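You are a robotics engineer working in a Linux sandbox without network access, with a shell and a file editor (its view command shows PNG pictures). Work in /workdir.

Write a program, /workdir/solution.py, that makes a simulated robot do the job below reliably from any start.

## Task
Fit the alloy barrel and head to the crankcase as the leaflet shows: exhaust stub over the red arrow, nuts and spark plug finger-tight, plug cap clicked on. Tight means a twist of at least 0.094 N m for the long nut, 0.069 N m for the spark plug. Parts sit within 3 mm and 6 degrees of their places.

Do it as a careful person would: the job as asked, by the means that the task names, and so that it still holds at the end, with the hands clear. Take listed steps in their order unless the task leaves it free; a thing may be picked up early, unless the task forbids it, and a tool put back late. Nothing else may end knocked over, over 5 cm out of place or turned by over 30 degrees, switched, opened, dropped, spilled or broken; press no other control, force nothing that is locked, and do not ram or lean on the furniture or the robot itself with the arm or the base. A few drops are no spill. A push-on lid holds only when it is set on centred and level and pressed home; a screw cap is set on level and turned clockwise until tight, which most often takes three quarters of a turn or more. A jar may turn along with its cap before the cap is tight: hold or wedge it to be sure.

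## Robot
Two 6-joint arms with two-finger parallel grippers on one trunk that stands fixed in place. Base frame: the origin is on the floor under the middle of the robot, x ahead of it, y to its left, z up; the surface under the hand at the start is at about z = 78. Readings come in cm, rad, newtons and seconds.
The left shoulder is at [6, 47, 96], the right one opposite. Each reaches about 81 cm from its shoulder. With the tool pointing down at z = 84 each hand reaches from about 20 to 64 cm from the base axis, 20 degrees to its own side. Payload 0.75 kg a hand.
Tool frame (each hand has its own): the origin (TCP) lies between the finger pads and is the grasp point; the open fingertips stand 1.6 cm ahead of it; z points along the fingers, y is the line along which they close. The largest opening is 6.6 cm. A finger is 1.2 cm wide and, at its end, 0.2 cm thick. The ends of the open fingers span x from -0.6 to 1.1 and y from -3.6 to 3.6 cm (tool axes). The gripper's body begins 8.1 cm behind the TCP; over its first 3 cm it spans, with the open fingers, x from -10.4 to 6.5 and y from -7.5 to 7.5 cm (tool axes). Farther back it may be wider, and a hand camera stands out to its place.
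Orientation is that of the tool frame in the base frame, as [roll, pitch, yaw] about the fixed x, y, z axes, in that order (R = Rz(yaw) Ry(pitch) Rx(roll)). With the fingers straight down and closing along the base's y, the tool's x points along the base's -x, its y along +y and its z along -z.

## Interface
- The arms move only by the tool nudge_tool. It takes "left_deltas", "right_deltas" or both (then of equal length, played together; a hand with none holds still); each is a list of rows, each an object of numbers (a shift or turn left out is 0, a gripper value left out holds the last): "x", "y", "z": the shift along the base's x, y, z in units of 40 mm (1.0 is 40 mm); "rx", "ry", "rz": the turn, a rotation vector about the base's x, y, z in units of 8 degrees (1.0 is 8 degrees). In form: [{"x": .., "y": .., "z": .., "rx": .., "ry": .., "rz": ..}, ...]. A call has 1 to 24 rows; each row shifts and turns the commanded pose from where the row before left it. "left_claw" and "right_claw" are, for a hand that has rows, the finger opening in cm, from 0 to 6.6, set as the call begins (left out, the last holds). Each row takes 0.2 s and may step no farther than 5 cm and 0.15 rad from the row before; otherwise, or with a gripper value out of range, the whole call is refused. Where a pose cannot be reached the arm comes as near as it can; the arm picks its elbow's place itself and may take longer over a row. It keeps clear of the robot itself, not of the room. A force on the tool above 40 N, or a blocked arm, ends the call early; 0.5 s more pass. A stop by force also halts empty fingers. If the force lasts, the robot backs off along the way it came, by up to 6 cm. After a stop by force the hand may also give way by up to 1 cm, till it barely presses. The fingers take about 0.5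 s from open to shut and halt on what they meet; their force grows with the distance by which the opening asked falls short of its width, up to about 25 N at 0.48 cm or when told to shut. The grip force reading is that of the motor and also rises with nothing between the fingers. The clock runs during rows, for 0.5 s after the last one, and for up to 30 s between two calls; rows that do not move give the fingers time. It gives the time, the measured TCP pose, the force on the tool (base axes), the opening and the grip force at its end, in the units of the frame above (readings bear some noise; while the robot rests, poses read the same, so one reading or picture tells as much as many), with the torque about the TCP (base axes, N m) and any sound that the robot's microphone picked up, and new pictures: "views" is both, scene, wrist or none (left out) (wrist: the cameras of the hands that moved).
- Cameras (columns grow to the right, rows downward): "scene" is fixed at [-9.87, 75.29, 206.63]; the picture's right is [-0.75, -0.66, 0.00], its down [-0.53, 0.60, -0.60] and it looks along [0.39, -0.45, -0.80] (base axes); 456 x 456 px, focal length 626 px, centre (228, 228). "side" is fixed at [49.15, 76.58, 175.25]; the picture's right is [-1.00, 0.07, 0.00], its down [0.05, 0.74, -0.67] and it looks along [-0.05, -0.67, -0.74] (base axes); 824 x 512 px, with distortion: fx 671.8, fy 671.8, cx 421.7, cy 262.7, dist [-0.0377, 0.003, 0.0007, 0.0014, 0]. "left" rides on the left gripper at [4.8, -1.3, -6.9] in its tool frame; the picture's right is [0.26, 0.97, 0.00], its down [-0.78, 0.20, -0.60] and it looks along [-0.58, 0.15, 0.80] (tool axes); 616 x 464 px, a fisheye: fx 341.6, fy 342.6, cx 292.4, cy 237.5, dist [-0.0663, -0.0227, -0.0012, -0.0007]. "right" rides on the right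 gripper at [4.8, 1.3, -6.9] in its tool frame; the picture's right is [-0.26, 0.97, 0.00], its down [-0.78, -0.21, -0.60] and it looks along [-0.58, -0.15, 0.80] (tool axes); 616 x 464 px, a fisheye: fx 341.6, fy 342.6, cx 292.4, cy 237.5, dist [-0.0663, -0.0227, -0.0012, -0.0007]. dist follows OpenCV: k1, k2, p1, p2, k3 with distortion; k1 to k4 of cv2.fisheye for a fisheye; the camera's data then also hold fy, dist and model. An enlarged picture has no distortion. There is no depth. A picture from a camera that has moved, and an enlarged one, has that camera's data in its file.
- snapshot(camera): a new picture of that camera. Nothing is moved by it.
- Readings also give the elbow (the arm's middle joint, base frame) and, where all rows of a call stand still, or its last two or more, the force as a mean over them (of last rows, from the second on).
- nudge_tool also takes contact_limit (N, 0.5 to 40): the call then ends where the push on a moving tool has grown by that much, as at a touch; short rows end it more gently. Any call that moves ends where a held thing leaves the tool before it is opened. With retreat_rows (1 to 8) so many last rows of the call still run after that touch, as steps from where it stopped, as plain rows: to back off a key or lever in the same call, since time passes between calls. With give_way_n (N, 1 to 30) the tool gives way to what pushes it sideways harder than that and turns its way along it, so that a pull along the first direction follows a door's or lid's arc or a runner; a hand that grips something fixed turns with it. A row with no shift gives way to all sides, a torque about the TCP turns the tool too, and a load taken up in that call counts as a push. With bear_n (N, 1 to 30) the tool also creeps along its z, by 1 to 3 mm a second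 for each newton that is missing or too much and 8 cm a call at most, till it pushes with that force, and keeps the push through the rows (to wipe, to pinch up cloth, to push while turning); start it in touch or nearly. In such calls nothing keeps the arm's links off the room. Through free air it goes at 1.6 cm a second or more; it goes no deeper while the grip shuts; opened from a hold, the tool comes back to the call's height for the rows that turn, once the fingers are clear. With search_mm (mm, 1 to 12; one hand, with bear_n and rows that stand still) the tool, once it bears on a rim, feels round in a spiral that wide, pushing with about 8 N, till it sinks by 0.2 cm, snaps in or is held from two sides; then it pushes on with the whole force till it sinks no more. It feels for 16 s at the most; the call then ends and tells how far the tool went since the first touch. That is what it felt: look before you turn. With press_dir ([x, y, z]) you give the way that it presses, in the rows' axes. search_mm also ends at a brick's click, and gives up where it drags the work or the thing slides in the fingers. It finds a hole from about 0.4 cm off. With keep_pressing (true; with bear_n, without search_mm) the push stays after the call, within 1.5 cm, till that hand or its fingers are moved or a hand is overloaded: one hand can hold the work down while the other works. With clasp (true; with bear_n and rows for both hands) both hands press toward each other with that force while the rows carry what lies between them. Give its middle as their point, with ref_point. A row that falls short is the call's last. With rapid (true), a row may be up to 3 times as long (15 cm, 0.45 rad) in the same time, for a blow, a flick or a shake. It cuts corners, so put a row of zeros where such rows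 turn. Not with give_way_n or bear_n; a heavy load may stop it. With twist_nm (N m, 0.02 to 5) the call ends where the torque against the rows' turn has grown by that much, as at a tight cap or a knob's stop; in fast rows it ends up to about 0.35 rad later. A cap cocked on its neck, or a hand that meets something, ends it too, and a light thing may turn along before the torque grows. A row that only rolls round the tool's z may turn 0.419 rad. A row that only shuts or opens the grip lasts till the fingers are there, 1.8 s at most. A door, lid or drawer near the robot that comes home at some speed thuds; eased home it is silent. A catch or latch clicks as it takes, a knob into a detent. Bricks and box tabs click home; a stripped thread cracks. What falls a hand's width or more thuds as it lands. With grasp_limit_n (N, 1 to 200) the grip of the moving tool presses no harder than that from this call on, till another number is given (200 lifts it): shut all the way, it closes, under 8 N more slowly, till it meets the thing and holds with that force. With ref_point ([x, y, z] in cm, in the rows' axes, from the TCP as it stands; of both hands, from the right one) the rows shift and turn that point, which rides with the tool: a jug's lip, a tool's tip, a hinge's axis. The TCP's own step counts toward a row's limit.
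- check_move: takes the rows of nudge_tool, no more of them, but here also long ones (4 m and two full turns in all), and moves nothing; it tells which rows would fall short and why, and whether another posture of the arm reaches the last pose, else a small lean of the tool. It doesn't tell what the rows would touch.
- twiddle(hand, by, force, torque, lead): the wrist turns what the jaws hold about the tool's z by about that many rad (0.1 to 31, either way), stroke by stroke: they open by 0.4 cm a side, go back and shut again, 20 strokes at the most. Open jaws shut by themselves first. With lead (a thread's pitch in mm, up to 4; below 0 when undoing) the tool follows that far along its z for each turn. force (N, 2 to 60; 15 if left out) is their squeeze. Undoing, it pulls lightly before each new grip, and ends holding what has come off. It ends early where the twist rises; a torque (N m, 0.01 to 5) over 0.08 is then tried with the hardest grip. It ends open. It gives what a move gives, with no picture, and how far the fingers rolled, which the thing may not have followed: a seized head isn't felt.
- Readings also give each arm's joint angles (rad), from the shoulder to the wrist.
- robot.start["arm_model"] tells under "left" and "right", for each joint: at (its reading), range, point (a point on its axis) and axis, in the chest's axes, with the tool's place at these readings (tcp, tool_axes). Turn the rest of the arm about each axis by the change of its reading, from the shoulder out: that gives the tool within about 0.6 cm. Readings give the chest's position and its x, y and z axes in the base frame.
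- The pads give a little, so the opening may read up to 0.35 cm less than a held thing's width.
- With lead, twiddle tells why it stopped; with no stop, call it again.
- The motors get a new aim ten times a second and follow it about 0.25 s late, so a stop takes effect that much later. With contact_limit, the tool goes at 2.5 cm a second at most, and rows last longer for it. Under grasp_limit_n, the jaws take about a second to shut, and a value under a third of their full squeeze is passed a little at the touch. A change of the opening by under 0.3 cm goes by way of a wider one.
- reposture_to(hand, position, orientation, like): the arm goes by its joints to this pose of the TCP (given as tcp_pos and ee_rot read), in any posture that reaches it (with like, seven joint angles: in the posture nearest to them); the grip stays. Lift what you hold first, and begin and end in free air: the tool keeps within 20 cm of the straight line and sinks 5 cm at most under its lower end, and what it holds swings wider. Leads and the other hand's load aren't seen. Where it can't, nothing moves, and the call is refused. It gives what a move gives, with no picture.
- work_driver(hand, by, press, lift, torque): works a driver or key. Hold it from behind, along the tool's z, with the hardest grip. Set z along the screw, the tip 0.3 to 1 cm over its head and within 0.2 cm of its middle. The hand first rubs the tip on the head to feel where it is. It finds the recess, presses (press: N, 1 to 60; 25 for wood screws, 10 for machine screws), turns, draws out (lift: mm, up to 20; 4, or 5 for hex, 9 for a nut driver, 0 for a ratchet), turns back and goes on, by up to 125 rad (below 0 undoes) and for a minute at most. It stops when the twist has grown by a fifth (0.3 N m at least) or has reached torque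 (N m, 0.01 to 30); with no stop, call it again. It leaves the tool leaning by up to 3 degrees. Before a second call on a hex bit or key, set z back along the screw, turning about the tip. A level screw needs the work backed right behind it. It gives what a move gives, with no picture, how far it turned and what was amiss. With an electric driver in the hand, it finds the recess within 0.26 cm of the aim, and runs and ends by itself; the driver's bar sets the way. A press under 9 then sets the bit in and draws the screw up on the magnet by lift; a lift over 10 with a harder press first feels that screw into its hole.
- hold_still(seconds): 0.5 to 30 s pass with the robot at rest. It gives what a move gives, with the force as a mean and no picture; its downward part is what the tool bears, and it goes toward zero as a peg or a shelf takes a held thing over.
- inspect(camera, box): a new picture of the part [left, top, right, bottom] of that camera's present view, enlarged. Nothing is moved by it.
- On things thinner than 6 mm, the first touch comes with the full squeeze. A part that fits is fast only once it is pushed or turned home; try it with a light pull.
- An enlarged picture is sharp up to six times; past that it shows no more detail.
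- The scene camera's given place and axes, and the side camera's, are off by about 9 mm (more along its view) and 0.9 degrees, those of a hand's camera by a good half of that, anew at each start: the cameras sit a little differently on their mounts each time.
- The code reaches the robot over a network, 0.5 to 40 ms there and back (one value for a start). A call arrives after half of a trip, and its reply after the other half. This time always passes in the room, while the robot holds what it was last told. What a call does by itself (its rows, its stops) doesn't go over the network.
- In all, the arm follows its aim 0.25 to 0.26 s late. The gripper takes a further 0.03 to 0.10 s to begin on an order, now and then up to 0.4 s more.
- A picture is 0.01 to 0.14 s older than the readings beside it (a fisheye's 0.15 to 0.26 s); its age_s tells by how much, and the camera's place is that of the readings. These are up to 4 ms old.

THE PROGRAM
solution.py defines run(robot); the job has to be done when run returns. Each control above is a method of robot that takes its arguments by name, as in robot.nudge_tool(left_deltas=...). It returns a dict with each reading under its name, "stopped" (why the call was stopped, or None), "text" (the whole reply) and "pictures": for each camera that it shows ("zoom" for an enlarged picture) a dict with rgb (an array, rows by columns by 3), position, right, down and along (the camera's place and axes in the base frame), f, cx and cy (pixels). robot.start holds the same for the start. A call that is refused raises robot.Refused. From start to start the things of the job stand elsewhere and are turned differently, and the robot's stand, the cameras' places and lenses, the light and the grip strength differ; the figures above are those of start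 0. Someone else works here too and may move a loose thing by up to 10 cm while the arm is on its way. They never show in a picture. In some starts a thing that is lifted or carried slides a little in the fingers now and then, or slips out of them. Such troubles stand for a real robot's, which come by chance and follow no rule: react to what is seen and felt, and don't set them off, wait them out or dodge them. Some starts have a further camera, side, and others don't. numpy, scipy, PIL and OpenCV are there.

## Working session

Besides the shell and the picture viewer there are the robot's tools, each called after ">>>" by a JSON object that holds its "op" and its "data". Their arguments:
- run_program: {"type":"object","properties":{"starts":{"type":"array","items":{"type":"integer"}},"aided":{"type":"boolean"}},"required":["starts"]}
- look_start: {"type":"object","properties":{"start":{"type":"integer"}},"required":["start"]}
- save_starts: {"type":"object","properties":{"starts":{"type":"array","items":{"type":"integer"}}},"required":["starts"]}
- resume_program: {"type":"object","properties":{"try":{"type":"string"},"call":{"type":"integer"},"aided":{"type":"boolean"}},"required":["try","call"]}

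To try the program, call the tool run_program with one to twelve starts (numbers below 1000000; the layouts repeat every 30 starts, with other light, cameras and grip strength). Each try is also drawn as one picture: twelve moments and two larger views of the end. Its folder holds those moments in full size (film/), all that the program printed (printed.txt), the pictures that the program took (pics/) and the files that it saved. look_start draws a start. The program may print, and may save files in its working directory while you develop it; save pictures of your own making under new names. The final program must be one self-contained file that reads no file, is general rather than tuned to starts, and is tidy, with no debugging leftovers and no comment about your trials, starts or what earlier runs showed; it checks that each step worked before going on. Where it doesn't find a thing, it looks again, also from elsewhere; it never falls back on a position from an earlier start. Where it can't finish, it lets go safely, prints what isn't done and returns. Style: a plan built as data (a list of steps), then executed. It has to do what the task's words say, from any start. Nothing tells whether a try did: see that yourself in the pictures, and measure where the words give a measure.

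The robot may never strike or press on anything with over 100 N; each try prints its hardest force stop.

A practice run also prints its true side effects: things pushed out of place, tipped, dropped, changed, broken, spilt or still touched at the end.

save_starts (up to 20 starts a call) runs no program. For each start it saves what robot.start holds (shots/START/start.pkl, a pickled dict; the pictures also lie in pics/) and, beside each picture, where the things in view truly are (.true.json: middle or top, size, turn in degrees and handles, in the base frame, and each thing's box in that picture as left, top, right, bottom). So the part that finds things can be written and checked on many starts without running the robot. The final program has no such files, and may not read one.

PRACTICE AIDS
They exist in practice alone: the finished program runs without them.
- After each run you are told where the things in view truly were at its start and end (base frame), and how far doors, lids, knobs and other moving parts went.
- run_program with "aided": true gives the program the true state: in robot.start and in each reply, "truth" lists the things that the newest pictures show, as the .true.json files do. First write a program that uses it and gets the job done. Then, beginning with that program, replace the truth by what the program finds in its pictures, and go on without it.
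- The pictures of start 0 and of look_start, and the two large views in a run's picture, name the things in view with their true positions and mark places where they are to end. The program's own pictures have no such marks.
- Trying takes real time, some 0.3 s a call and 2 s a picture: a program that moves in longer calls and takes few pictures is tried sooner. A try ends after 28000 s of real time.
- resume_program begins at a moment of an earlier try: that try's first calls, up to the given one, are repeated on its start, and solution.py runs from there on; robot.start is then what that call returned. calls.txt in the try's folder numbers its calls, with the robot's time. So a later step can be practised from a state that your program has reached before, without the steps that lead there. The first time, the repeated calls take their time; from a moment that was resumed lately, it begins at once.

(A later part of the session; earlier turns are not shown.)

View /workdir/pics/p.png

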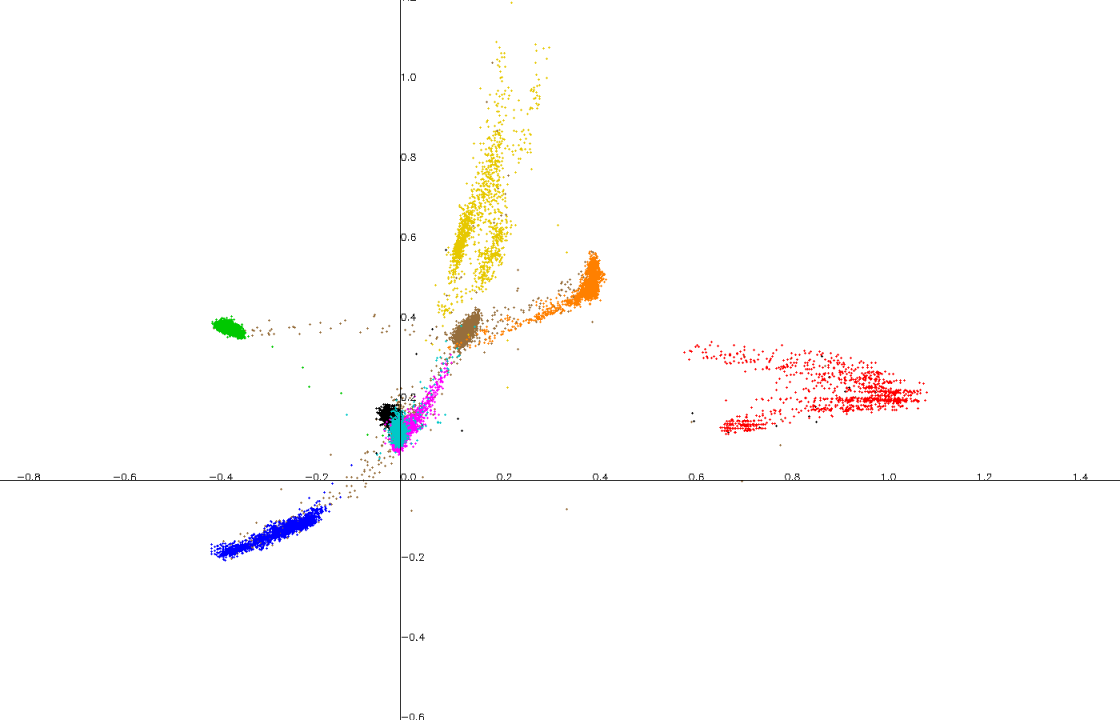

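```bash
cd /workdir; ls; ls src tools exp runs
```

```text
exp
pics
runs
shots
solution.py
src
start0
tools
exp:
base0.py
bps.pkl
bviews.pkl
c1.py
d1.py
d10.py
d11.py
d12.py
d2.py
d3.py
d4.py
d5.py
d6.py
d9.py
e10.py
e11.py
e8.py
e9.py
fsets.pkl
k1.py
k2.py
k3.py
k4.py
k5.py
k6.py
k7.py
k8.py
v1.py
v2.py
v3.py
v4.py
v5.py
v6.py
v7.py
v8.py
v9.py

runs:
003_start4
004_start0
005_start17
006_start17
006_start29
006_start7
007_start19
007_start28
007_start29
008_start4
009_start19
009_start28
009_start4
010_start120
010_start121
011_start120
011_start122
011_start125
011_start127
011_start129
011_start135
011_start138
011_start139
011_start142
011_start144
011_start147
012_start120
012_start135

src:
a_geom.py
b_arm.py
c_fit.py
d_shapes.py
f_calibrate.py

tools:
build.py
dims.py
env.py
lay.py
mont.py
```

```bash
cd /workdir; cat src/a_geom.py src/b_arm.py
```

```text
import functools
import itertools
import math

import cv2
import numpy as np
from scipy.spatial import ConvexHull

cv2.setNumThreads(1)

# ---------------------------------------------------------------- geometry (cm, rad)

DEG = np.pi / 180
EX, EY, EZ = np.eye(3)
norm = np.linalg.norm


def unit(v):
    v = np.asarray(v, float)
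    return v / np.maximum(norm(v, axis=-1, keepdims=True), 1e-12)


def wrap(angle, period=2 * np.pi):
    return (angle + period / 2) % period - period / 2


def shift(x, y=None, z=None):
    pose = np.eye(4)
    pose[:3, 3] = x if y is None else (x, y, z)
    return pose


def turn(vector):
    pose = np.eye(4)
    pose[:3, :3] = cv2.Rodrigues(np.asarray(vector, float))[0]
    return pose


def turn_of(pose):
    """The rotation vector of a pose."""
    r = pose[:3, :3]
    sine = np.array([r[2, 1] - r[1, 2], r[0, 2] - r[2, 0], r[1, 0] - r[0, 1]]) / 2
    angle = np.arctan2(norm(sine), (np.trace(r) - 1) / 2)
    return unit(sine) * angle if angle < 3 else cv2.Rodrigues(r.copy())[0].ravel()


def inv(pose):
    out = np.eye(4)
    out[:3, :3] = pose[:3, :3].T
    out[:3, 3] = -pose[:3, 3] @ pose[:3, :3]
    return out


def apply(pose, points):
    return np.asarray(points, float) @ pose[:3, :3].T + pose[:3, 3]


def pose_of(six):
    """The pose with this shift and rotation vector."""
    pose = turn(six[3:])
    pose[:3, 3] = six[:3]
    return pose


def six_of(pose):
    return np.r_[pose[:3, 3], turn_of(pose)]


def flat(x, y, z, yaw=0.0):
    return pose_of([x, y, z, 0, 0, yaw])


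def frame(origin, z, x):
    """The pose at origin with this z axis, and its x axis as near to x as can be."""
    pose = shift(origin)
    pose[:3, 2] = unit(z)
    pose[:3, 1] = unit(np.cross(z, x))
    pose[:3, 0] = np.cross(pose[:3, 1], pose[:3, 2])
    return pose


def blend(a, b, part):
    """The pose that lies this part of the way from a to b."""
    pose = turn(part * turn_of(b @ inv(a))) @ a
    pose[:3, 3] = a[:3, 3] + part * (b[:3, 3] - a[:3, 3])
    return pose


def apart(a, b):
    """Distance and angle between two poses."""
    return norm(a[:3, 3] - b[:3, 3]), norm(turn_of(inv(a) @ b))


def yaw_of(pose):
    return np.arctan2(pose[1, 0], pose[0, 0])


def tilt_of(pose):
    return np.arccos(np.clip(pose[2, 2], -1, 1))


def ring(radius, count=24, centre=(0, 0), start=0.0):
    angles = start + np.arange(count) * 2 * np.pi / count
    return np.c_[np.cos(angles), np.sin(angles)] * radius + centre


def rectangle(half_x, half_y, radius=0.0, centre=(0, 0), steps=5):
    """The outline of a rectangle with round corners."""
    points = []
    for k, (sx, sy) in enumerate([(1, 1), (-1, 1), (-1, -1), (1, -1)]):
        for angle in (k + np.linspace(0, 1, steps + 1 if radius else 1)) * np.pi / 2:
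            points.append([sx * (half_x - radius) + radius * np.cos(angle),
                           sy * (half_y - radius) + radius * np.sin(angle)])
    return np.array(points) + centre


def at_height(outline, z):
    return np.c_[outline, np.full(len(outline), z)]


class Shape:
    """A rigid thing: points on its edges and round flanks, and convex solids that fill it."""

    def __init__(self, spacing):
        self.spacing = spacing
        self.edges = np.zeros((0, 6))     # point, tangent
        self.flanks = np.zeros((0, 8))    # point on the axis, axis, radius, slope
        self.planes = np.zeros((0, 4))    # of all solids; inside is negative
        self.firsts = []                  # each solid's first plane
        self.corners = np.zeros((0, 3))

    def _along(self, length):
        count = max(1, int(length / self.spacing + 0.37))
        return (np.arange(count)[:, None] + 0.5) / count

    def line(self, a, b):
        a, b = np.asarray(a, float), np.asarray(b, float)
        points = a + self._along(norm(b - a)) * (b - a)
        self.edges = np.r_[self.edges, np.c_[points, np.tile(unit(b - a), (len(points), 1))]]
        return self

    def loop(self, outline, z):
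        points = at_height(outline, z)
        for a, b in zip(points, np.roll(points, -1, axis=0)):
            self.line(a, b)
        return self

    def circle(self, radius, z, centre=(0, 0)):
        spokes = ring(1, max(14, int(2 * np.pi * radius / self.spacing)))
        tangents = at_height(spokes[:, ::-1] * [-1, 1], 0)
        self.edges = np.r_[self.edges, np.c_[at_height(spokes * radius + centre, z), tangents]]
        return self

    def solid(self, corners):
        planes = np.unique(ConvexHull(corners).equations.round(6), axis=0)
        self.firsts.append(len(self.planes))
        self.planes = np.r_[self.planes, planes]
        self.corners = np.r_[self.corners, corners]
        return self

    def prism(self, outline, z0, z1):
        return self.solid(np.r_[at_height(outline, z0), at_height(outline, z1)])

    def cone(self, r0, z0, r1, z1, centre=(0, 0)):
        part = self._along(z1 - z0)
        rows = np.tile([*centre, z0, 0, 0, 1, r0, (r1 - r0) / (z1 - z0)], (len(part), 1))
        rows[:, [2, 6]] += part * [z1 - z0, r1 - r0]
        self.flanks = np.r_[self.flanks, rows]
        sides = 8 if max(r0, r1) < 0.4 else 14
        return self.solid(np.r_[at_height(ring(r0, sides, centre), z0),
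                                at_height(ring(r1, sides, centre), z1)])

    def add(self, other, pose, edges=True):
        """Joins another shape, placed at pose, to this one."""
        r = pose[:3, :3].T
        if edges:
            e, f = other.edges, other.flanks
            self.edges = np.r_[self.edges, np.c_[apply(pose, e[:, :3]), e[:, 3:] @ r]]
            self.flanks = np.r_[self.flanks, np.c_[apply(pose, f[:, :3]), f[:, 3:6] @ r, f[:, 6:]]]
        self.firsts += [len(self.planes) + k for k in other.firsts]
        self.planes = np.r_[self.planes, other.planes @ inv(pose)]
        self.corners = np.r_[self.corners, apply(pose, other.corners)]
        return self

    def hides(self, points, eye, grow=-0.015):
        """Which of the points cannot be seen from the eye, all in the shape's own frame."""
        start = (points @ self.planes[:, :3].T + self.planes[:, 3] - grow).astype(np.float32)
        rate = ((eye - points) @ self.planes[:, :3].T).astype(np.float32)
        cross = -start / np.where(rate == 0, np.float32(1e-9), rate)
        enter = np.maximum.reduceat(np.where(rate < 0, cross, 0), self.firsts, axis=1)
        leave = np.minimum.reduceat(np.where(rate < 0, 1, cross), self.firsts, axis=1)
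        return (np.maximum(enter, 0) < np.minimum(leave, 1)).any(axis=1)

    def gap(self, points):
        """About how far each point lies outside the shape; negative inside."""
        outside = points @ self.planes[:, :3].T + self.planes[:, 3]
        return np.maximum.reduceat(outside, self.firsts, axis=1).min(axis=1)

    def outline(self, eye):
        """Points and tangents of the edges and silhouettes that are seen from the eye."""
        centre, axis, radius, slope = np.split(self.flanks, [3, 6, 7], axis=1)
        height = ((eye - centre) * axis).sum(axis=1, keepdims=True)
        radial = eye - centre - height * axis
        cosine = (radius + slope * height) / np.maximum(norm(radial, axis=1, keepdims=True), 1e-9)
        sine = np.sqrt(np.maximum(0, 1 - cosine ** 2))
        rows = [self.edges]
        for side in (1, -1):
            spoke = cosine * unit(radial) + side * sine * np.cross(axis, unit(radial))
            rows.append(np.c_[centre + radius * spoke, axis + slope * spoke][sine[:, 0] > 0.1])
        rows = np.concatenate(rows)
        rows = rows[~self.hides(rows[:, :3], eye)]
        return rows[:, :3], rows[:, 3:]
# ---------------------------------------------------------------- the arms

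UPPER_ARM, ELBOW_CRANK, FOREARM, HAND_LENGTH = 30.0, 5.955, 30.0, 19.96
LINKS = [(0, 0, 0), (0, 0, 0), (ELBOW_CRANK, 0, UPPER_ARM), (0, 0, FOREARM), (0, 0, 0),
         (0, 0, HAND_LENGTH)]
JOINT_AXES = [2, 1, 1, 2, 1, 2]
LOWEST = np.array([-2.9, -1.4, 0.5, -2.0, 0.25, -2.95])
HIGHEST = np.array([2.9, 1.17, 2.6, 2.0, 2.1, 2.95])
PLAY = np.array([0.001, 0.009, 0.004, 0.001, 0.001, 0.001])     # by which friction holds a joint back
FULL_OPENING = 6.6


class Setback(Exception):
    """Something did not go as planned, and may be tried again."""


def link_poses(q):
    """The poses of the six links, from the shoulder; the last is the tool's."""
    poses, pose = [], np.eye(4)
    for angle, offset, axis in zip(q, LINKS, JOINT_AXES):
        c, s, (x, y, z) = math.cos(angle), math.sin(angle), offset
        pose = pose @ np.array([[c, -s, 0, x], [s, c, 0, y], [0, 0, 1, z], [0, 0, 0, 1]] if axis == 2
                               else [[c, 0, s, x], [0, 1, 0, y], [-s, 0, c, z], [0, 0, 0, 1]])
        poses.append(pose)
    return poses


def joint_rates(q, point=(0, 0, 0)):
    """How a point of the tool shifts, and the tool turns, with each joint (base axes)."""
    poses = link_poses(q)
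    axes = np.array([pose[:3, k] for pose, k in zip(poses, JOINT_AXES)])
    levers = apply(poses[-1], point) - np.array([pose[:3, 3] for pose in poses])
    return np.c_[np.cross(axes, levers), axes].T


def joints_for(pose):
    """The elbow-up joint angles for a tool pose given from the shoulder, or None."""
    x, y, z = pose[:3, 3] - HAND_LENGTH * pose[:3, 2]
    upper, crank = math.hypot(UPPER_ARM, ELBOW_CRANK), math.atan2(ELBOW_CRANK, UPPER_ARM)
    cosine = (x * x + y * y + z * z - upper ** 2 - FOREARM ** 2) / (2 * upper * FOREARM)
    if abs(cosine) >= 1:
        return None
    bend = math.acos(cosine)
    lean = (math.atan2(math.hypot(x, y), z)
            - math.atan2(FOREARM * math.sin(bend), upper + FOREARM * cosine))
    q = [math.atan2(y, x), lean - crank, bend + crank]
    r = link_poses(q)[-1][:3, :3].T @ pose[:3, :3]
    return np.array(q + [math.atan2(r[1, 2], r[0, 2]), math.acos(max(-1, min(r[2, 2], 1))),
                         math.atan2(r[2, 1], -r[2, 0])])


def lens_pixels(picture, local):
    """Where points, given in a hand camera's axes, lie in its fisheye picture."""
    angle = np.arctan2(norm(local[:, :2], axis=1), local[:, 2])[:, None]
    angle = np.minimum(angle, 1.3)
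    bent = angle * (1 + sum(k * angle ** (2 * i + 2) for i, k in enumerate(picture["dist"])))
    return unit(local[:, :2]) * bent * [picture["f"], picture["fy"]] + [picture["cx"], picture["cy"]]


class Arm:
    """One arm: its readings, the errors that they bear, and its plain moves."""

    def __init__(self, robot, side):
        self.robot, self.side = robot, side
        self.outward = 1 if side == "left" else -1
        self.shoulder = np.add(robot.start["chest position"],
                               robot.start["arm_model"][side]["point"][1])
        self.errors = np.zeros(15)        # joint offsets, shift of the stand, pose of the camera
        self.slack = np.zeros(6)          # where each joint's aim lies within its play
        self.held = self.grip = None      # the thing in the fingers, and its pose in the tool
        self.take(robot.start)
        self.lens = robot.start["pictures"][side]
        self.mount = inv(self.tool()) @ frame(self.lens["position"], self.lens["along"],
                                              self.lens["right"])

    def take(self, reply):
        """Notes the readings of a reply; the tool's place refines the coarse joint angles."""
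        def reading(name):
            return np.array(reply[f"{self.side}_{name}"], float)
        q = np.delete(reading("joint angles"), 2) * np.where(np.equal(JOINT_AXES, 2), -self.outward, 1)
        roll, pitch, yaw = reading("ee_rot")
        tool = link_poses(q)[-1]
        miss = np.r_[reading("tcp_pos") - self.shoulder - tool[:3, 3],
                     turn_of(turn(EZ * yaw) @ turn(EY * pitch) @ turn(EX * roll) @ inv(tool))]
        weights = np.array([0.07, 0.07, 0.07, 1, 1, 1])
        rates = joint_rates(q) * weights[:, None]
        self.q = q + np.linalg.solve(rates.T @ rates + np.eye(6), rates.T @ (miss * weights))
        self.force = reading("mean force" if f"{self.side}_mean force" in reply else "wrist_force")
        self.opening = float(reading("gripper_width"))
        self.reply = reply

    def stand(self):
        return shift(self.shoulder + self.errors[6:9])

    def tool(self, q=None):
        return self.stand() @ link_poses((self.q if q is None else q) + self.errors[:6])[-1]

    def eye(self):
        """The camera's pose in the tool."""
        return pose_of(self.errors[9:]) @ self.mount

    def rates(self, point=(0, 0, 0), q=None):
        return joint_rates((self.q if q is None else q) + self.errors[:6], point)

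    def solve(self, pose, leeway=0.0):
        """The joint readings at which the tool truly has this pose, or None."""
        q = joints_for(inv(self.stand()) @ pose)
        if q is None:
            return None
        q -= self.errors[:6]
        return q if (q > LOWEST - leeway).all() and (q < HIGHEST + leeway).all() else None

    def bearing(self, point):
        return math.atan2(point[1] - self.shoulder[1], point[0] - self.shoulder[0])

    def leaning(self, point, lean=0.0, roll=0.0, sway=0.0):
        """The tool's pose at a point: downward, but leaning away from the shoulder and sideways."""
        return (shift(point) @ turn(EZ * self.bearing(point)) @ turn(EX * sway)
                @ turn(EY * (np.pi - lean)) @ turn(EZ * roll))

    def send(self, goals, claw=None, **options):
        """Moves through these joint angles, one a row, taking up the play of joints that turn back.
        Tells whether it got through."""
        last, poses = self.q, [link_poses(self.q + self.slack)[-1]]
        for goal in goals:
            self.slack, last = np.clip(self.slack + 2 * (goal - last), -PLAY, PLAY), goal
            poses.append(link_poses(goal + self.slack)[-1])
        rows = [dict(zip(("x", "y", "z", "rx", "ry", "rz"),
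                         np.r_[(b - a)[:3, 3] / 4, turn_of(b @ inv(a)) / (8 * DEG)].round(6).tolist()))
                for a, b in zip(poses, poses[1:])]
        if claw is not None:
            options[f"{self.side}_claw"] = float(np.clip(claw, 0, FULL_OPENING))
        for first in range(0, len(rows), 24):
            self.take(self.robot.nudge_tool(**{f"{self.side}_deltas": rows[first:first + 24]},
                                            **options))
            if self.reply["stopped"]:
                self.slack = np.zeros(6)
                return False
        return True

    def stay(self, rows=1, **options):
        return self.send([self.q] * rows, **options)

    def follow(self, path, speed=18.0, **options):
        """Moves along a path of joint angles, at most this fast (cm/s), easing in and out."""
        corners = np.array([self.q] + list(path))
        dense = np.concatenate([np.linspace(a, b, int(np.abs(b - a).max() / 0.05) + 1, endpoint=False)
                                for a, b in zip(corners, corners[1:])] + [corners[-1:]])
        poses = [link_poses(q)[-1] for q in dense]
        steps = np.array([apart(a, b) for a, b in zip(poses, poses[1:])]) / [0.2 * speed, 0.118]
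        steps = np.maximum(steps.max(axis=1), np.abs(np.diff(dense, axis=0)).max(axis=1) / 0.2)
        gone = np.r_[0, np.cumsum(steps + 1e-9)]
        for count in itertools.count(1):
            paces = np.minimum(1, 0.5 * np.minimum(np.arange(count) + 1, count - np.arange(count)))
            if paces.sum() >= gone[-1]:
                break
        marks = np.cumsum(paces) / paces.sum() * gone[-1]
        return self.send(np.array([np.interp(marks, gone, joint) for joint in dense.T]).T, **options)

    def line(self, start, end, leeway=0.0):
        """The joint angles along the straight way between two poses, or None."""
        length, angle = apart(start, end)
        parts = np.linspace(0, 1, int(max(length / 1.5, angle / 0.15)) + 2)[1:]
        path = [self.solve(blend(start, end, part), leeway) for part in parts]
        if any(q is None for q in path) or np.abs(np.diff(path, axis=0)).max(initial=0) > 1:
            return None
        return path

    def straight(self, pose, speed=8.0, **options):
        path = self.line(self.tool(), pose, leeway=0.05)
        if path is None:
            raise Setback(f"the {self.side} arm cannot reach far enough")
        return self.follow(path, speed, **options)

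    def settle(self, pose, within=0.06, point=(0, 0, 0), tries=12):
        """Works against the joints' friction till a point of the tool is this near to its goal.
        The last millimetres sideways are left to the wrist, whose joints stick least."""
        for attempt in range(tries):
            tool = self.tool()
            miss = np.r_[apply(pose, point) - apply(tool, point), turn_of(pose @ inv(tool))]
            rough = abs(miss[2]) > 0.1 + within + 0.03 * attempt or norm(miss[3:]) > (
                0.008 + 0.06 * within + 0.002 * attempt)
            if not rough and norm(miss[:2]) < within:
                return True
            step, rates = np.zeros(6), self.rates(point)
            if rough or norm(miss[:2]) > 0.3:
                step = np.linalg.solve(rates, miss)
            else:
                step[3:5] = np.linalg.solve(rates[:2, 3:5], miss[:2]) * 0.6
            self.follow([self.q + step * min(1, 0.15 / np.abs(step).max())], speed=8.0)
        return False

    def look(self, point, radius):
        """An enlarged picture, by this hand's camera, of a ball round a point; None if out of view."""
        camera = self.tool() @ self.eye()
        local = apply(inv(camera), point)
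        middle = lens_pixels(self.lens, local[None])[0]
        size = np.array(self.lens["rgb"].shape[1::-1])
        if (middle < 5).any() or (middle > size - 5).any():
            return None
        half = np.clip(np.arctan(radius / norm(local)) * self.lens["f"], 35, 170)
        box = np.r_[np.maximum(middle - half, 0), np.minimum(middle + half, size)]
        picture = self.robot.inspect(camera=self.side, box=box.round().astype(int).tolist())
        return View(picture["pictures"]["zoom"], camera, [(fingers(self.opening), self.tool())])
```

```bash
cd /workdir; cat src/c_fit.py src/d_shapes.py src/f_calibrate.py
```

```text
# ---------------------------------------------------------------- fitting shapes to pictures

class View:
    """An undistorted picture, its camera's pose, and the things that may hide others in it."""

    def __init__(self, picture, pose, screens=()):
        self.rgb = picture["rgb"]
        self.f = picture["f"]
        self.centre = np.array([picture["cx"], picture["cy"]]) - 0.5
        self.size = np.array(self.rgb.shape[1::-1])
        self.pose = pose
        self.screens = list(screens)
        self.tones = cv2.GaussianBlur(100 * np.log(self.rgb.astype(np.float32) + 40), (0, 0), 0.9)
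        self._slopes = {}

    def project(self, points):
        local = apply(inv(self.pose), points)
        return local[..., :2] / np.maximum(local[..., 2:], 0.1) * self.f + self.centre

    def rays(self, pixels):
        return unit(at_height((np.atleast_2d(pixels) - self.centre) / self.f, 1)) @ self.pose[:3, :3].T

    def on_level(self, pixels, z):
        """Where the rays through these pixels meet the level z."""
        rays, eye = self.rays(pixels), self.pose[:3, 3]
        return eye + rays * (z - eye[2]) / np.minimum(rays[:, 2:], -0.02)

    def shows(self, points, screens=()):
        pixels = self.project(points)
        shown = ((pixels > 3) & (pixels < self.size - 4)).all(axis=1)
        for shape, pose in self.screens + list(screens):
            if shown.any():
                back = inv(pose)
                shown[shown] = ~shape.hides(apply(back, points[shown]),
                                            apply(back, self.pose[:3, 3]), grow=0.06)
        return shown

    def outline(self, shape, pose, screens=()):
        """The shape's visible edge points (own frame), their pixels and the edges' normals."""
        points, tangents = shape.outline(apply(inv(pose), self.pose[:3, 3]))
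        shown = self.shows(apply(pose, points), screens)
        points, tangents = points[shown], tangents[shown]
        pixels = self.project(apply(pose, points))
        along = unit(self.project(apply(pose, points + 0.01 * tangents)) - pixels)
        return points, pixels, along[:, ::-1] * [-1, 1]

    def sample(self, image, pixels):
        return cv2.remap(image, pixels.astype(np.float32), None, cv2.INTER_LINEAR,
                         borderMode=cv2.BORDER_REPLICATE)

    def edges_near(self, pixels, normals, reach):
        """Offsets along the normals, and strengths (0 to 1), of the picture's edges nearby."""
        steps = np.arange(-reach - 2, reach + 3)
        comb = pixels[:, None] + steps[:, None] * normals[:, None]
        side = normals[:, None, ::-1] * [-1.5, 1.5]
        tones = sum(self.sample(self.tones, comb + k * side) for k in (-1, 0, 1)) / 3
        slope = norm(tones[:, 2:] - tones[:, :-2], axis=2) / 2
        before, here, after = slope[:, :-2], slope[:, 1:-1], slope[:, 2:]
        peak = (here > before) & (here >= after) & (here > 1.2)
        offsets = steps[2:-2] + 0.5 * (after - before) / np.maximum(2 * here - before - after, 1e-6)
        return np.where(peak, offsets, 0), peak * here ** 2 / (here ** 2 + 25)

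    def slopes(self, scale):
        """For eight directions, how clear an edge across that direction each pixel shows."""
        if scale not in self._slopes:
            small = cv2.resize(self.tones, None, fx=1 / scale, fy=1 / scale,
                               interpolation=cv2.INTER_AREA)
            gx, gy = (cv2.Sobel(small, -1, *d) / 8 for d in ((1, 0), (0, 1)))
            xx, xy, yy = (gx * gx).sum(axis=2), (gx * gy).sum(axis=2), (gy * gy).sum(axis=2)
            power = xx + yy + 1e-6
            angles = np.arange(8, dtype=np.float32)[:, None, None] * np.float32(np.pi / 4)
            agree = (np.cos(angles) * (xx - yy) + np.sin(angles) * 2 * xy) / power
            self._slopes[scale] = (np.maximum(agree, 0) ** 2 - 0.2) * power / (power + 20) / 0.8
        return self._slopes[scale]

    def best_shift(self, pixels, normals, reach, scale):
        """The shift, within reach pixels, that lays an outline best on edges, and its score."""
        slopes, r = self.slopes(scale), int(np.ceil(reach / scale))
        slopes = np.pad(slopes, ((0, 0), (r, r + 1), (r, r + 1)))
        cells = np.round((pixels + 0.5) / scale - 0.5).astype(int)
        bins = np.round(np.arctan2(normals[:, 1], normals[:, 0]) * 8 / np.pi).astype(int) % 8
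        total = np.zeros((2 * r + 1, 2 * r + 1), np.float32)
        for (x, y), k in zip(cells, bins):
            total += slopes[k, y:y + 2 * r + 1, x:x + 2 * r + 1]
        _, score, _, where = cv2.minMaxLoc(total)
        return (np.array(where) - r) * scale, score / max(len(cells), 1)


class Fit:
    """A fitted pose, its information matrix (own frame), and how many edge points agree."""

    def __init__(self, pose, information=None, share=0.0, count=0):
        self.pose, self.information, self.share, self.count = pose, information, share, count


def doubt(pose, place, tilt, yaw=None, height=None, about=(0, 0, 0)):
    """Information matrix (own frame) of a pose known this well (cm, degrees) at one of its points."""
    spread = np.r_[place, place, place if height is None else height,
                   np.array([tilt, tilt, tilt if yaw is None else yaw]) * DEG]
    to_base = np.kron(np.eye(2), pose[:3, :3])
    to_base[:3, 3:] = pose[:3, :3] @ np.cross(np.eye(3), about).T
    return to_base.T @ np.diag(spread ** -2.0) @ to_base


def slide_onto(view, shape, pose, reach, grain=0.15, level=False, screens=()):
    """Moves a pose across the view, by up to reach cm, to where its outline meets most edges."""
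    points, pixels, normals = view.outline(shape, pose, screens)
    if len(points) < 12:
        return pose, 0.0
    middle = apply(pose, points.mean(axis=0))
    per_cm = view.f / max(apply(inv(view.pose), middle)[2], 1)
    step, score = view.best_shift(pixels, normals, min(reach * per_cm, 300),
                                  int(np.clip(round(grain * per_cm), 1, 12)))
    if level:
        moved = view.on_level(view.project(middle) + step, middle[2])[0] - middle
    else:
        moved = view.pose[:3, :2] @ step / per_cm
    return shift(moved) @ pose, score


def edge_rates(view, pose, points, normals):
    """How far (pixels) each edge point moves along its normal with each of the pose's freedoms."""
    relative = inv(view.pose) @ pose
    local = apply(relative, points)
    depth = local[:, 2:]
    rate = np.c_[normals, -(normals * local[:, :2] / depth).sum(axis=1)] * view.f / depth
    rate = rate @ relative[:3, :3]
    return np.c_[rate, np.cross(points, rate)]


def fit_shape(views, shape, pose, prior, reach=0.3, screens=(), mean=None):
    """Refines a pose, at most reach cm off, till the shape's outline lies on the pictures' edges."""
    mean = pose if mean is None else mean
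    fit = Fit(pose)
    for width in (reach, reach / 2, reach / 4, reach / 8, 0):
        rates, offsets, strengths, sigmas = [], [], [], []
        for view in views:
            points, pixels, normals = view.outline(shape, pose, screens)
            if len(points) < 8:
                continue
            rate = edge_rates(view, pose, points, normals)
            sigma = np.clip(max(width / 2, 0.015) * np.median(norm(rate[:, :3], axis=1)), 0.8, 20)
            offset, strength = view.edges_near(pixels, normals, int(2.5 * sigma + 2))
            best = np.argsort(-strength, axis=1)[:, :5]
            rates.append(rate)
            offsets.append(np.take_along_axis(offset, best, axis=1))
            strengths.append(np.take_along_axis(strength, best, axis=1))
            sigmas.append(np.full((len(points), 1), sigma))
        if not rates:
            return Fit(pose)
        rate, offset, strength, sigma = map(np.concatenate, (rates, offsets, strengths, sigmas))
        step, drift = np.zeros(6), six_of(inv(mean) @ pose)
        for _ in range(6):
            near = np.exp(-0.5 * ((offset - (rate @ step)[:, None]) / sigma) ** 2)
            match = strength * near
            match /= match.sum(axis=1, keepdims=True) + 0.1
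            information = rate.T @ (rate * match.sum(axis=1, keepdims=True) / sigma ** 2)
            pull = rate.T @ (match * offset / sigma ** 2).sum(axis=1)
            step = np.linalg.solve(information + prior, pull - prior @ drift)
        pose = pose @ pose_of(step)
        agree = ((near > 0.3) & (strength > 0.12)).any(axis=1)
        fit = Fit(pose, information, agree.mean(), agree.sum())
    return fit
# ---------------------------------------------------------------- shapes of the hand and the parts

TABLE, BOARD_TOP = 78.0, 79.2
BOARD_HALF = np.array([13.5, 31.5])
STUDS = rectangle(2.8, 2.8)
DECK, STUD_TOP, PISTON_TOP = 10.5, 19.85, 14.7
TIP = 1.6               # the fingertips, ahead of the tool's origin


def finger_corners(opening, depth):
    """The four corners of one finger's cross-section, this far behind its tip."""
    inner, outer = 0.106 * depth, min(0.165 + 0.458 * depth, 2.1 + 0.106 * depth)
    back, front = max(-0.15 - 0.369 * depth, -2.8), 0.856 + 0.192 * depth + 0.5 * (depth > 5.5)
    return np.array([[x, opening / 2 + y, TIP - depth] for x in (back, front) for y in (inner, outer)])


def fingers(opening):
    shape = Shape(0.12)
    for mirror in ([1, 1, 1], [1, -1, 1]):
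        tip, middle, knee, root = (finger_corners(opening, d) * mirror for d in (0, 4, 5, 7.5))
        shape.solid(np.r_[tip, knee]).solid(np.r_[knee, root])
        shape.line(tip[0], tip[2]).line(tip[1], tip[3]).line(tip[2], tip[3])
        for k in (0, 3):
            shape.line(tip[k], middle[k])
    return shape


@functools.lru_cache(64)
def hand_balls(opening, outward):
    """Balls (middle, radius) that cover the hand."""
    balls = [[x, y, -10, 2.1] for x in (-1.6, 1.6) for y in np.linspace(-6, 6, 7)]
    balls += [[5.4, -1.4 * outward, -7.8, 1.9], [-8.2, 0, -13, 3.7], [-4.5, 0, -13, 2.2]]
    balls += [[0, 0, z, 3.6] for z in (-13.5, -17, -20)]
    for depth in (0, 0.5, 1, 1.6, 2.3, 3.1, 4, 5, 6, 7, 8.3):
        a, b, c, d = finger_corners(opening, depth)
        count = int(norm(a - c) / 0.9) + 2
        for x, y, z in np.r_[np.linspace(a, c, count), np.linspace(b, d, count)]:
            balls += [[x, y, z, 0.04 * depth], [x, -y, z, 0.04 * depth]]
    return np.array(balls)


def plate(half, corner, z0, z1, bore=None):
    """A square plate with round corners and a hole for each stud."""
    shape = Shape(0.3).loop(rectangle(half, half, corner), z1)
    for stud in STUDS:
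        shape.circle(0.39, z1, stud)
    if bore:
        shape.circle(bore, z1)
    return shape.prism(rectangle(half, half, corner, steps=3), z0, z1)


def hexagon(across, z0, z1):
    """A hexagon with two flats facing along y."""
    corners = ring(across / 3 ** 0.5, 6)
    shape = Shape(0.12).loop(corners, z0).loop(corners, z1).prism(corners, z0, z1)
    for corner in corners:
        shape.line([*corner, z0], [*corner, z1])
    return shape


def crankcase_shape():
    foot, deck = rectangle(7.46, 6.77), rectangle(3.9, 3.9, 1.0)
    shape = Shape(0.35).loop(foot, 0.87).loop(foot, 0).prism(foot, 0, 0.87)
    shape.loop(np.array([[1.655, -4.74], [-1.655, -4.74], [0, -6.58]]), 0.87)
    for bolt in rectangle(6.4, 5.7):
        shape.circle(0.39, 1.15, bolt)
    shape.prism(rectangle(3.5, 4.2), 0.87, 6.57).prism(rectangle(3.9, 3.9, 1.0, steps=3), 6.57, DECK)
    shape.loop(deck, DECK).loop(deck, 6.57).circle(2.52, DECK)
    shape.cone(1.99, DECK, 1.99, 14.0).prism(ring(1.6, 10), 14.0, PISTON_TOP)
    for stud in STUDS:
        shape.cone(0.258, DECK, 0.258, STUD_TOP - 0.15, stud).circle(0.19, STUD_TOP - 0.05, stud)
    for side in (1, -1):
        shaft = Shape(0.2).cone(0.75, 4.8, 0.59, 6.19).circle(0.59, 6.19).prism(ring(1.6, 8), 3, 4.8)
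        shape.add(shaft, frame([0, 0, 4.83], side * EX, EZ))
    return shape


def barrel_shape():
    shape = plate(4.67, 1.55, 7.67, 8.0, bore=2.06)
    for z in 2.87 + 0.718 * np.arange(7):
        shape.add(Shape(0.6).loop(rectangle(4.68, 4.68, 1.55), z + 0.08), np.eye(4))
        shape.prism(rectangle(4.68, 4.68, 1.55, steps=3), z - 0.08, z + 0.08)
    flange = rectangle(3.95, 3.95, 1.1, steps=3)
    shape.loop(flange, 1.38).prism(flange, 1.38, 2.02).prism(ring(3.3, 8), 2, 7.7)
    stub = Shape(0.15).cone(1.34, 5.0, 1.34, 6.89).circle(1.34, 6.89).prism(ring(1.34, 10), 3, 5)
    return shape.prism(ring(2.4, 12), 0, 1.4).add(stub, frame([0, 0, 4.14], -EY, EX))


def head_shape():
    shape = plate(4.695, 1.6, 0, 1.147).loop(rectangle(4.695, 4.695, 1.6), 0)
    shape.cone(1.066, 1.147, 1.066, 1.784).circle(1.066, 1.784).circle(0.53, 1.784)
    fins = [(x, side * 3.145, 1.425) for x in (-1.295, 0, 1.295) for side in (1, -1)]
    fins += [(side * x, 0, half) for x, half in ((2.8, 1.49), (4.347, 3.285)) for side in (1, -1)]
    for x, y, half in fins:
        outline = rectangle(0.116, half, centre=(x, y))
        shape.loop(outline, 2.94).prism(outline, 1.147, 2.94)
    return shape


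def nut_shape():
    return hexagon(1.3, 0, 3.0).circle(0.34, 0).circle(0.34, 3.0)


def plug_shape():
    shape = hexagon(1.6, 2.0, 2.9).cone(0.5, 0, 0.5, 1.2).cone(0.8, 1.2, 0.8, 2.0).circle(0.8, 1.2)
    shape.cone(0.57, 2.9, 0.57, 5.3).circle(0.57, 2.9).cone(0.57, 5.3, 0.44, 5.6).circle(0.44, 5.6)
    return shape.cone(0.29, 5.6, 0.29, 6.3).circle(0.25, 6.35)


def cap_shape():
    shape = Shape(0.12).cone(1.0, 0, 1.0, 0.8).circle(1.0, 0).circle(1.0, 0.8)
    return shape.cone(0.86, 0.8, 0.86, 3.7).cone(0.86, 3.7, 0.45, 4.7).circle(0.45, 4.7)
# ---------------------------------------------------------------- the errors of the arms' readings

def spread_of(fit):
    """The information of a fit, cut down to what pictures and readings are good for."""
    spread = 9 * np.linalg.inv(fit.information + np.eye(6)) + np.diag([0.03] * 3 + [0.002] * 3) ** 2
    return np.linalg.inv(spread)


def carried_by(pose):
    """How a pose changes, in its own frame, when the frame that it is given in shifts and turns."""
    rates = np.kron(np.eye(2), pose[:3, :3].T)
    rates[:3, 3:] = pose[:3, :3].T @ np.cross(np.eye(3), pose[:3, 3]).T
    return rates


class Calibration:
    """Finds the arms' errors from how their cameras see the fingers and things that stand still."""

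    def __init__(self, arms):
        self.arms = arms
        self.marks = {}         # thing -> its pose, and the height at which it would lie level
        self.sightings = []

    def note(self, arm, view, fit, mark=None, level=None):
        """Notes a sighting of a mark or, without one, of the arm's own fingers."""
        if mark is not None and mark not in self.marks:
            self.marks[mark] = [fit.pose, level]
        self.sightings.append((arm, arm.q, mark, inv(view.pose) @ fit.pose, spread_of(fit)))

    def terms(self, size):
        """For each thing known: how it changes with the unknowns, how far off it is, its weight."""
        columns = {mark: 15 * len(self.arms) + 6 * k for k, mark in enumerate(self.marks)}
        for arm, q, mark, seen, weight in self.sightings:
            rates, first, pose = np.zeros((6, size)), 15 * self.arms.index(arm), arm.eye() @ seen
            rates[:, first + 9:first + 15] = carried_by(pose)
            if mark is not None:
                place = arm.tool(q) @ pose
                rates[:, first:first + 9] = (np.kron(np.eye(2), place[:3, :3].T)
                                             @ np.c_[arm.rates(pose[:3, 3], q), np.eye(6, 3)])
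                rates[:, columns[mark]:columns[mark] + 6] = -np.eye(6)
                pose = inv(self.marks[mark][0]) @ place
            yield rates, six_of(pose), weight
        for mark, (pose, level) in self.marks.items():
            if level is not None:
                rates = np.zeros((3, size))
                rates[:, columns[mark] + 2:columns[mark] + 5] = np.eye(3)
                yield (rates, np.array([pose[2, 3] - level, pose[2, 1], -pose[2, 0]]),
                       np.diag([0.03 ** -2, 0.002 ** -2, 0.002 ** -2]))

    def solve(self):
        known = 15 * len(self.arms)
        size = known + 6 * len(self.marks)
        usual = np.r_[np.array([1, 1, 1, 3, 3, 3]) * DEG, [0.6] * 6, [0.6 * DEG] * 3]
        stiffness = np.r_[np.tile(usual ** -2, len(self.arms)), np.full(size - known, 1e-4)]
        for tolerance in (1e5, 1e4, 1e3, 200, 50, 20, 20, 20):
            information = np.diag(stiffness)
            pull = stiffness * np.concatenate([arm.errors for arm in self.arms] + [np.zeros(size - known)])
            self.misses = []
            for rates, miss, weight in self.terms(size):
                self.misses.append(miss @ weight @ miss)
                weighted = rates.T @ weight / (1 + self.misses[-1] / tolerance)
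                information += weighted @ rates
                pull += weighted @ miss
            step = -np.linalg.solve(information, pull)
            for arm, change in zip(self.arms, step[:known].reshape(-1, 15)):
                arm.errors = arm.errors + change
            for entry, change in zip(self.marks.values(), step[known:].reshape(-1, 6)):
                entry[0] = entry[0] @ pose_of(change)
```

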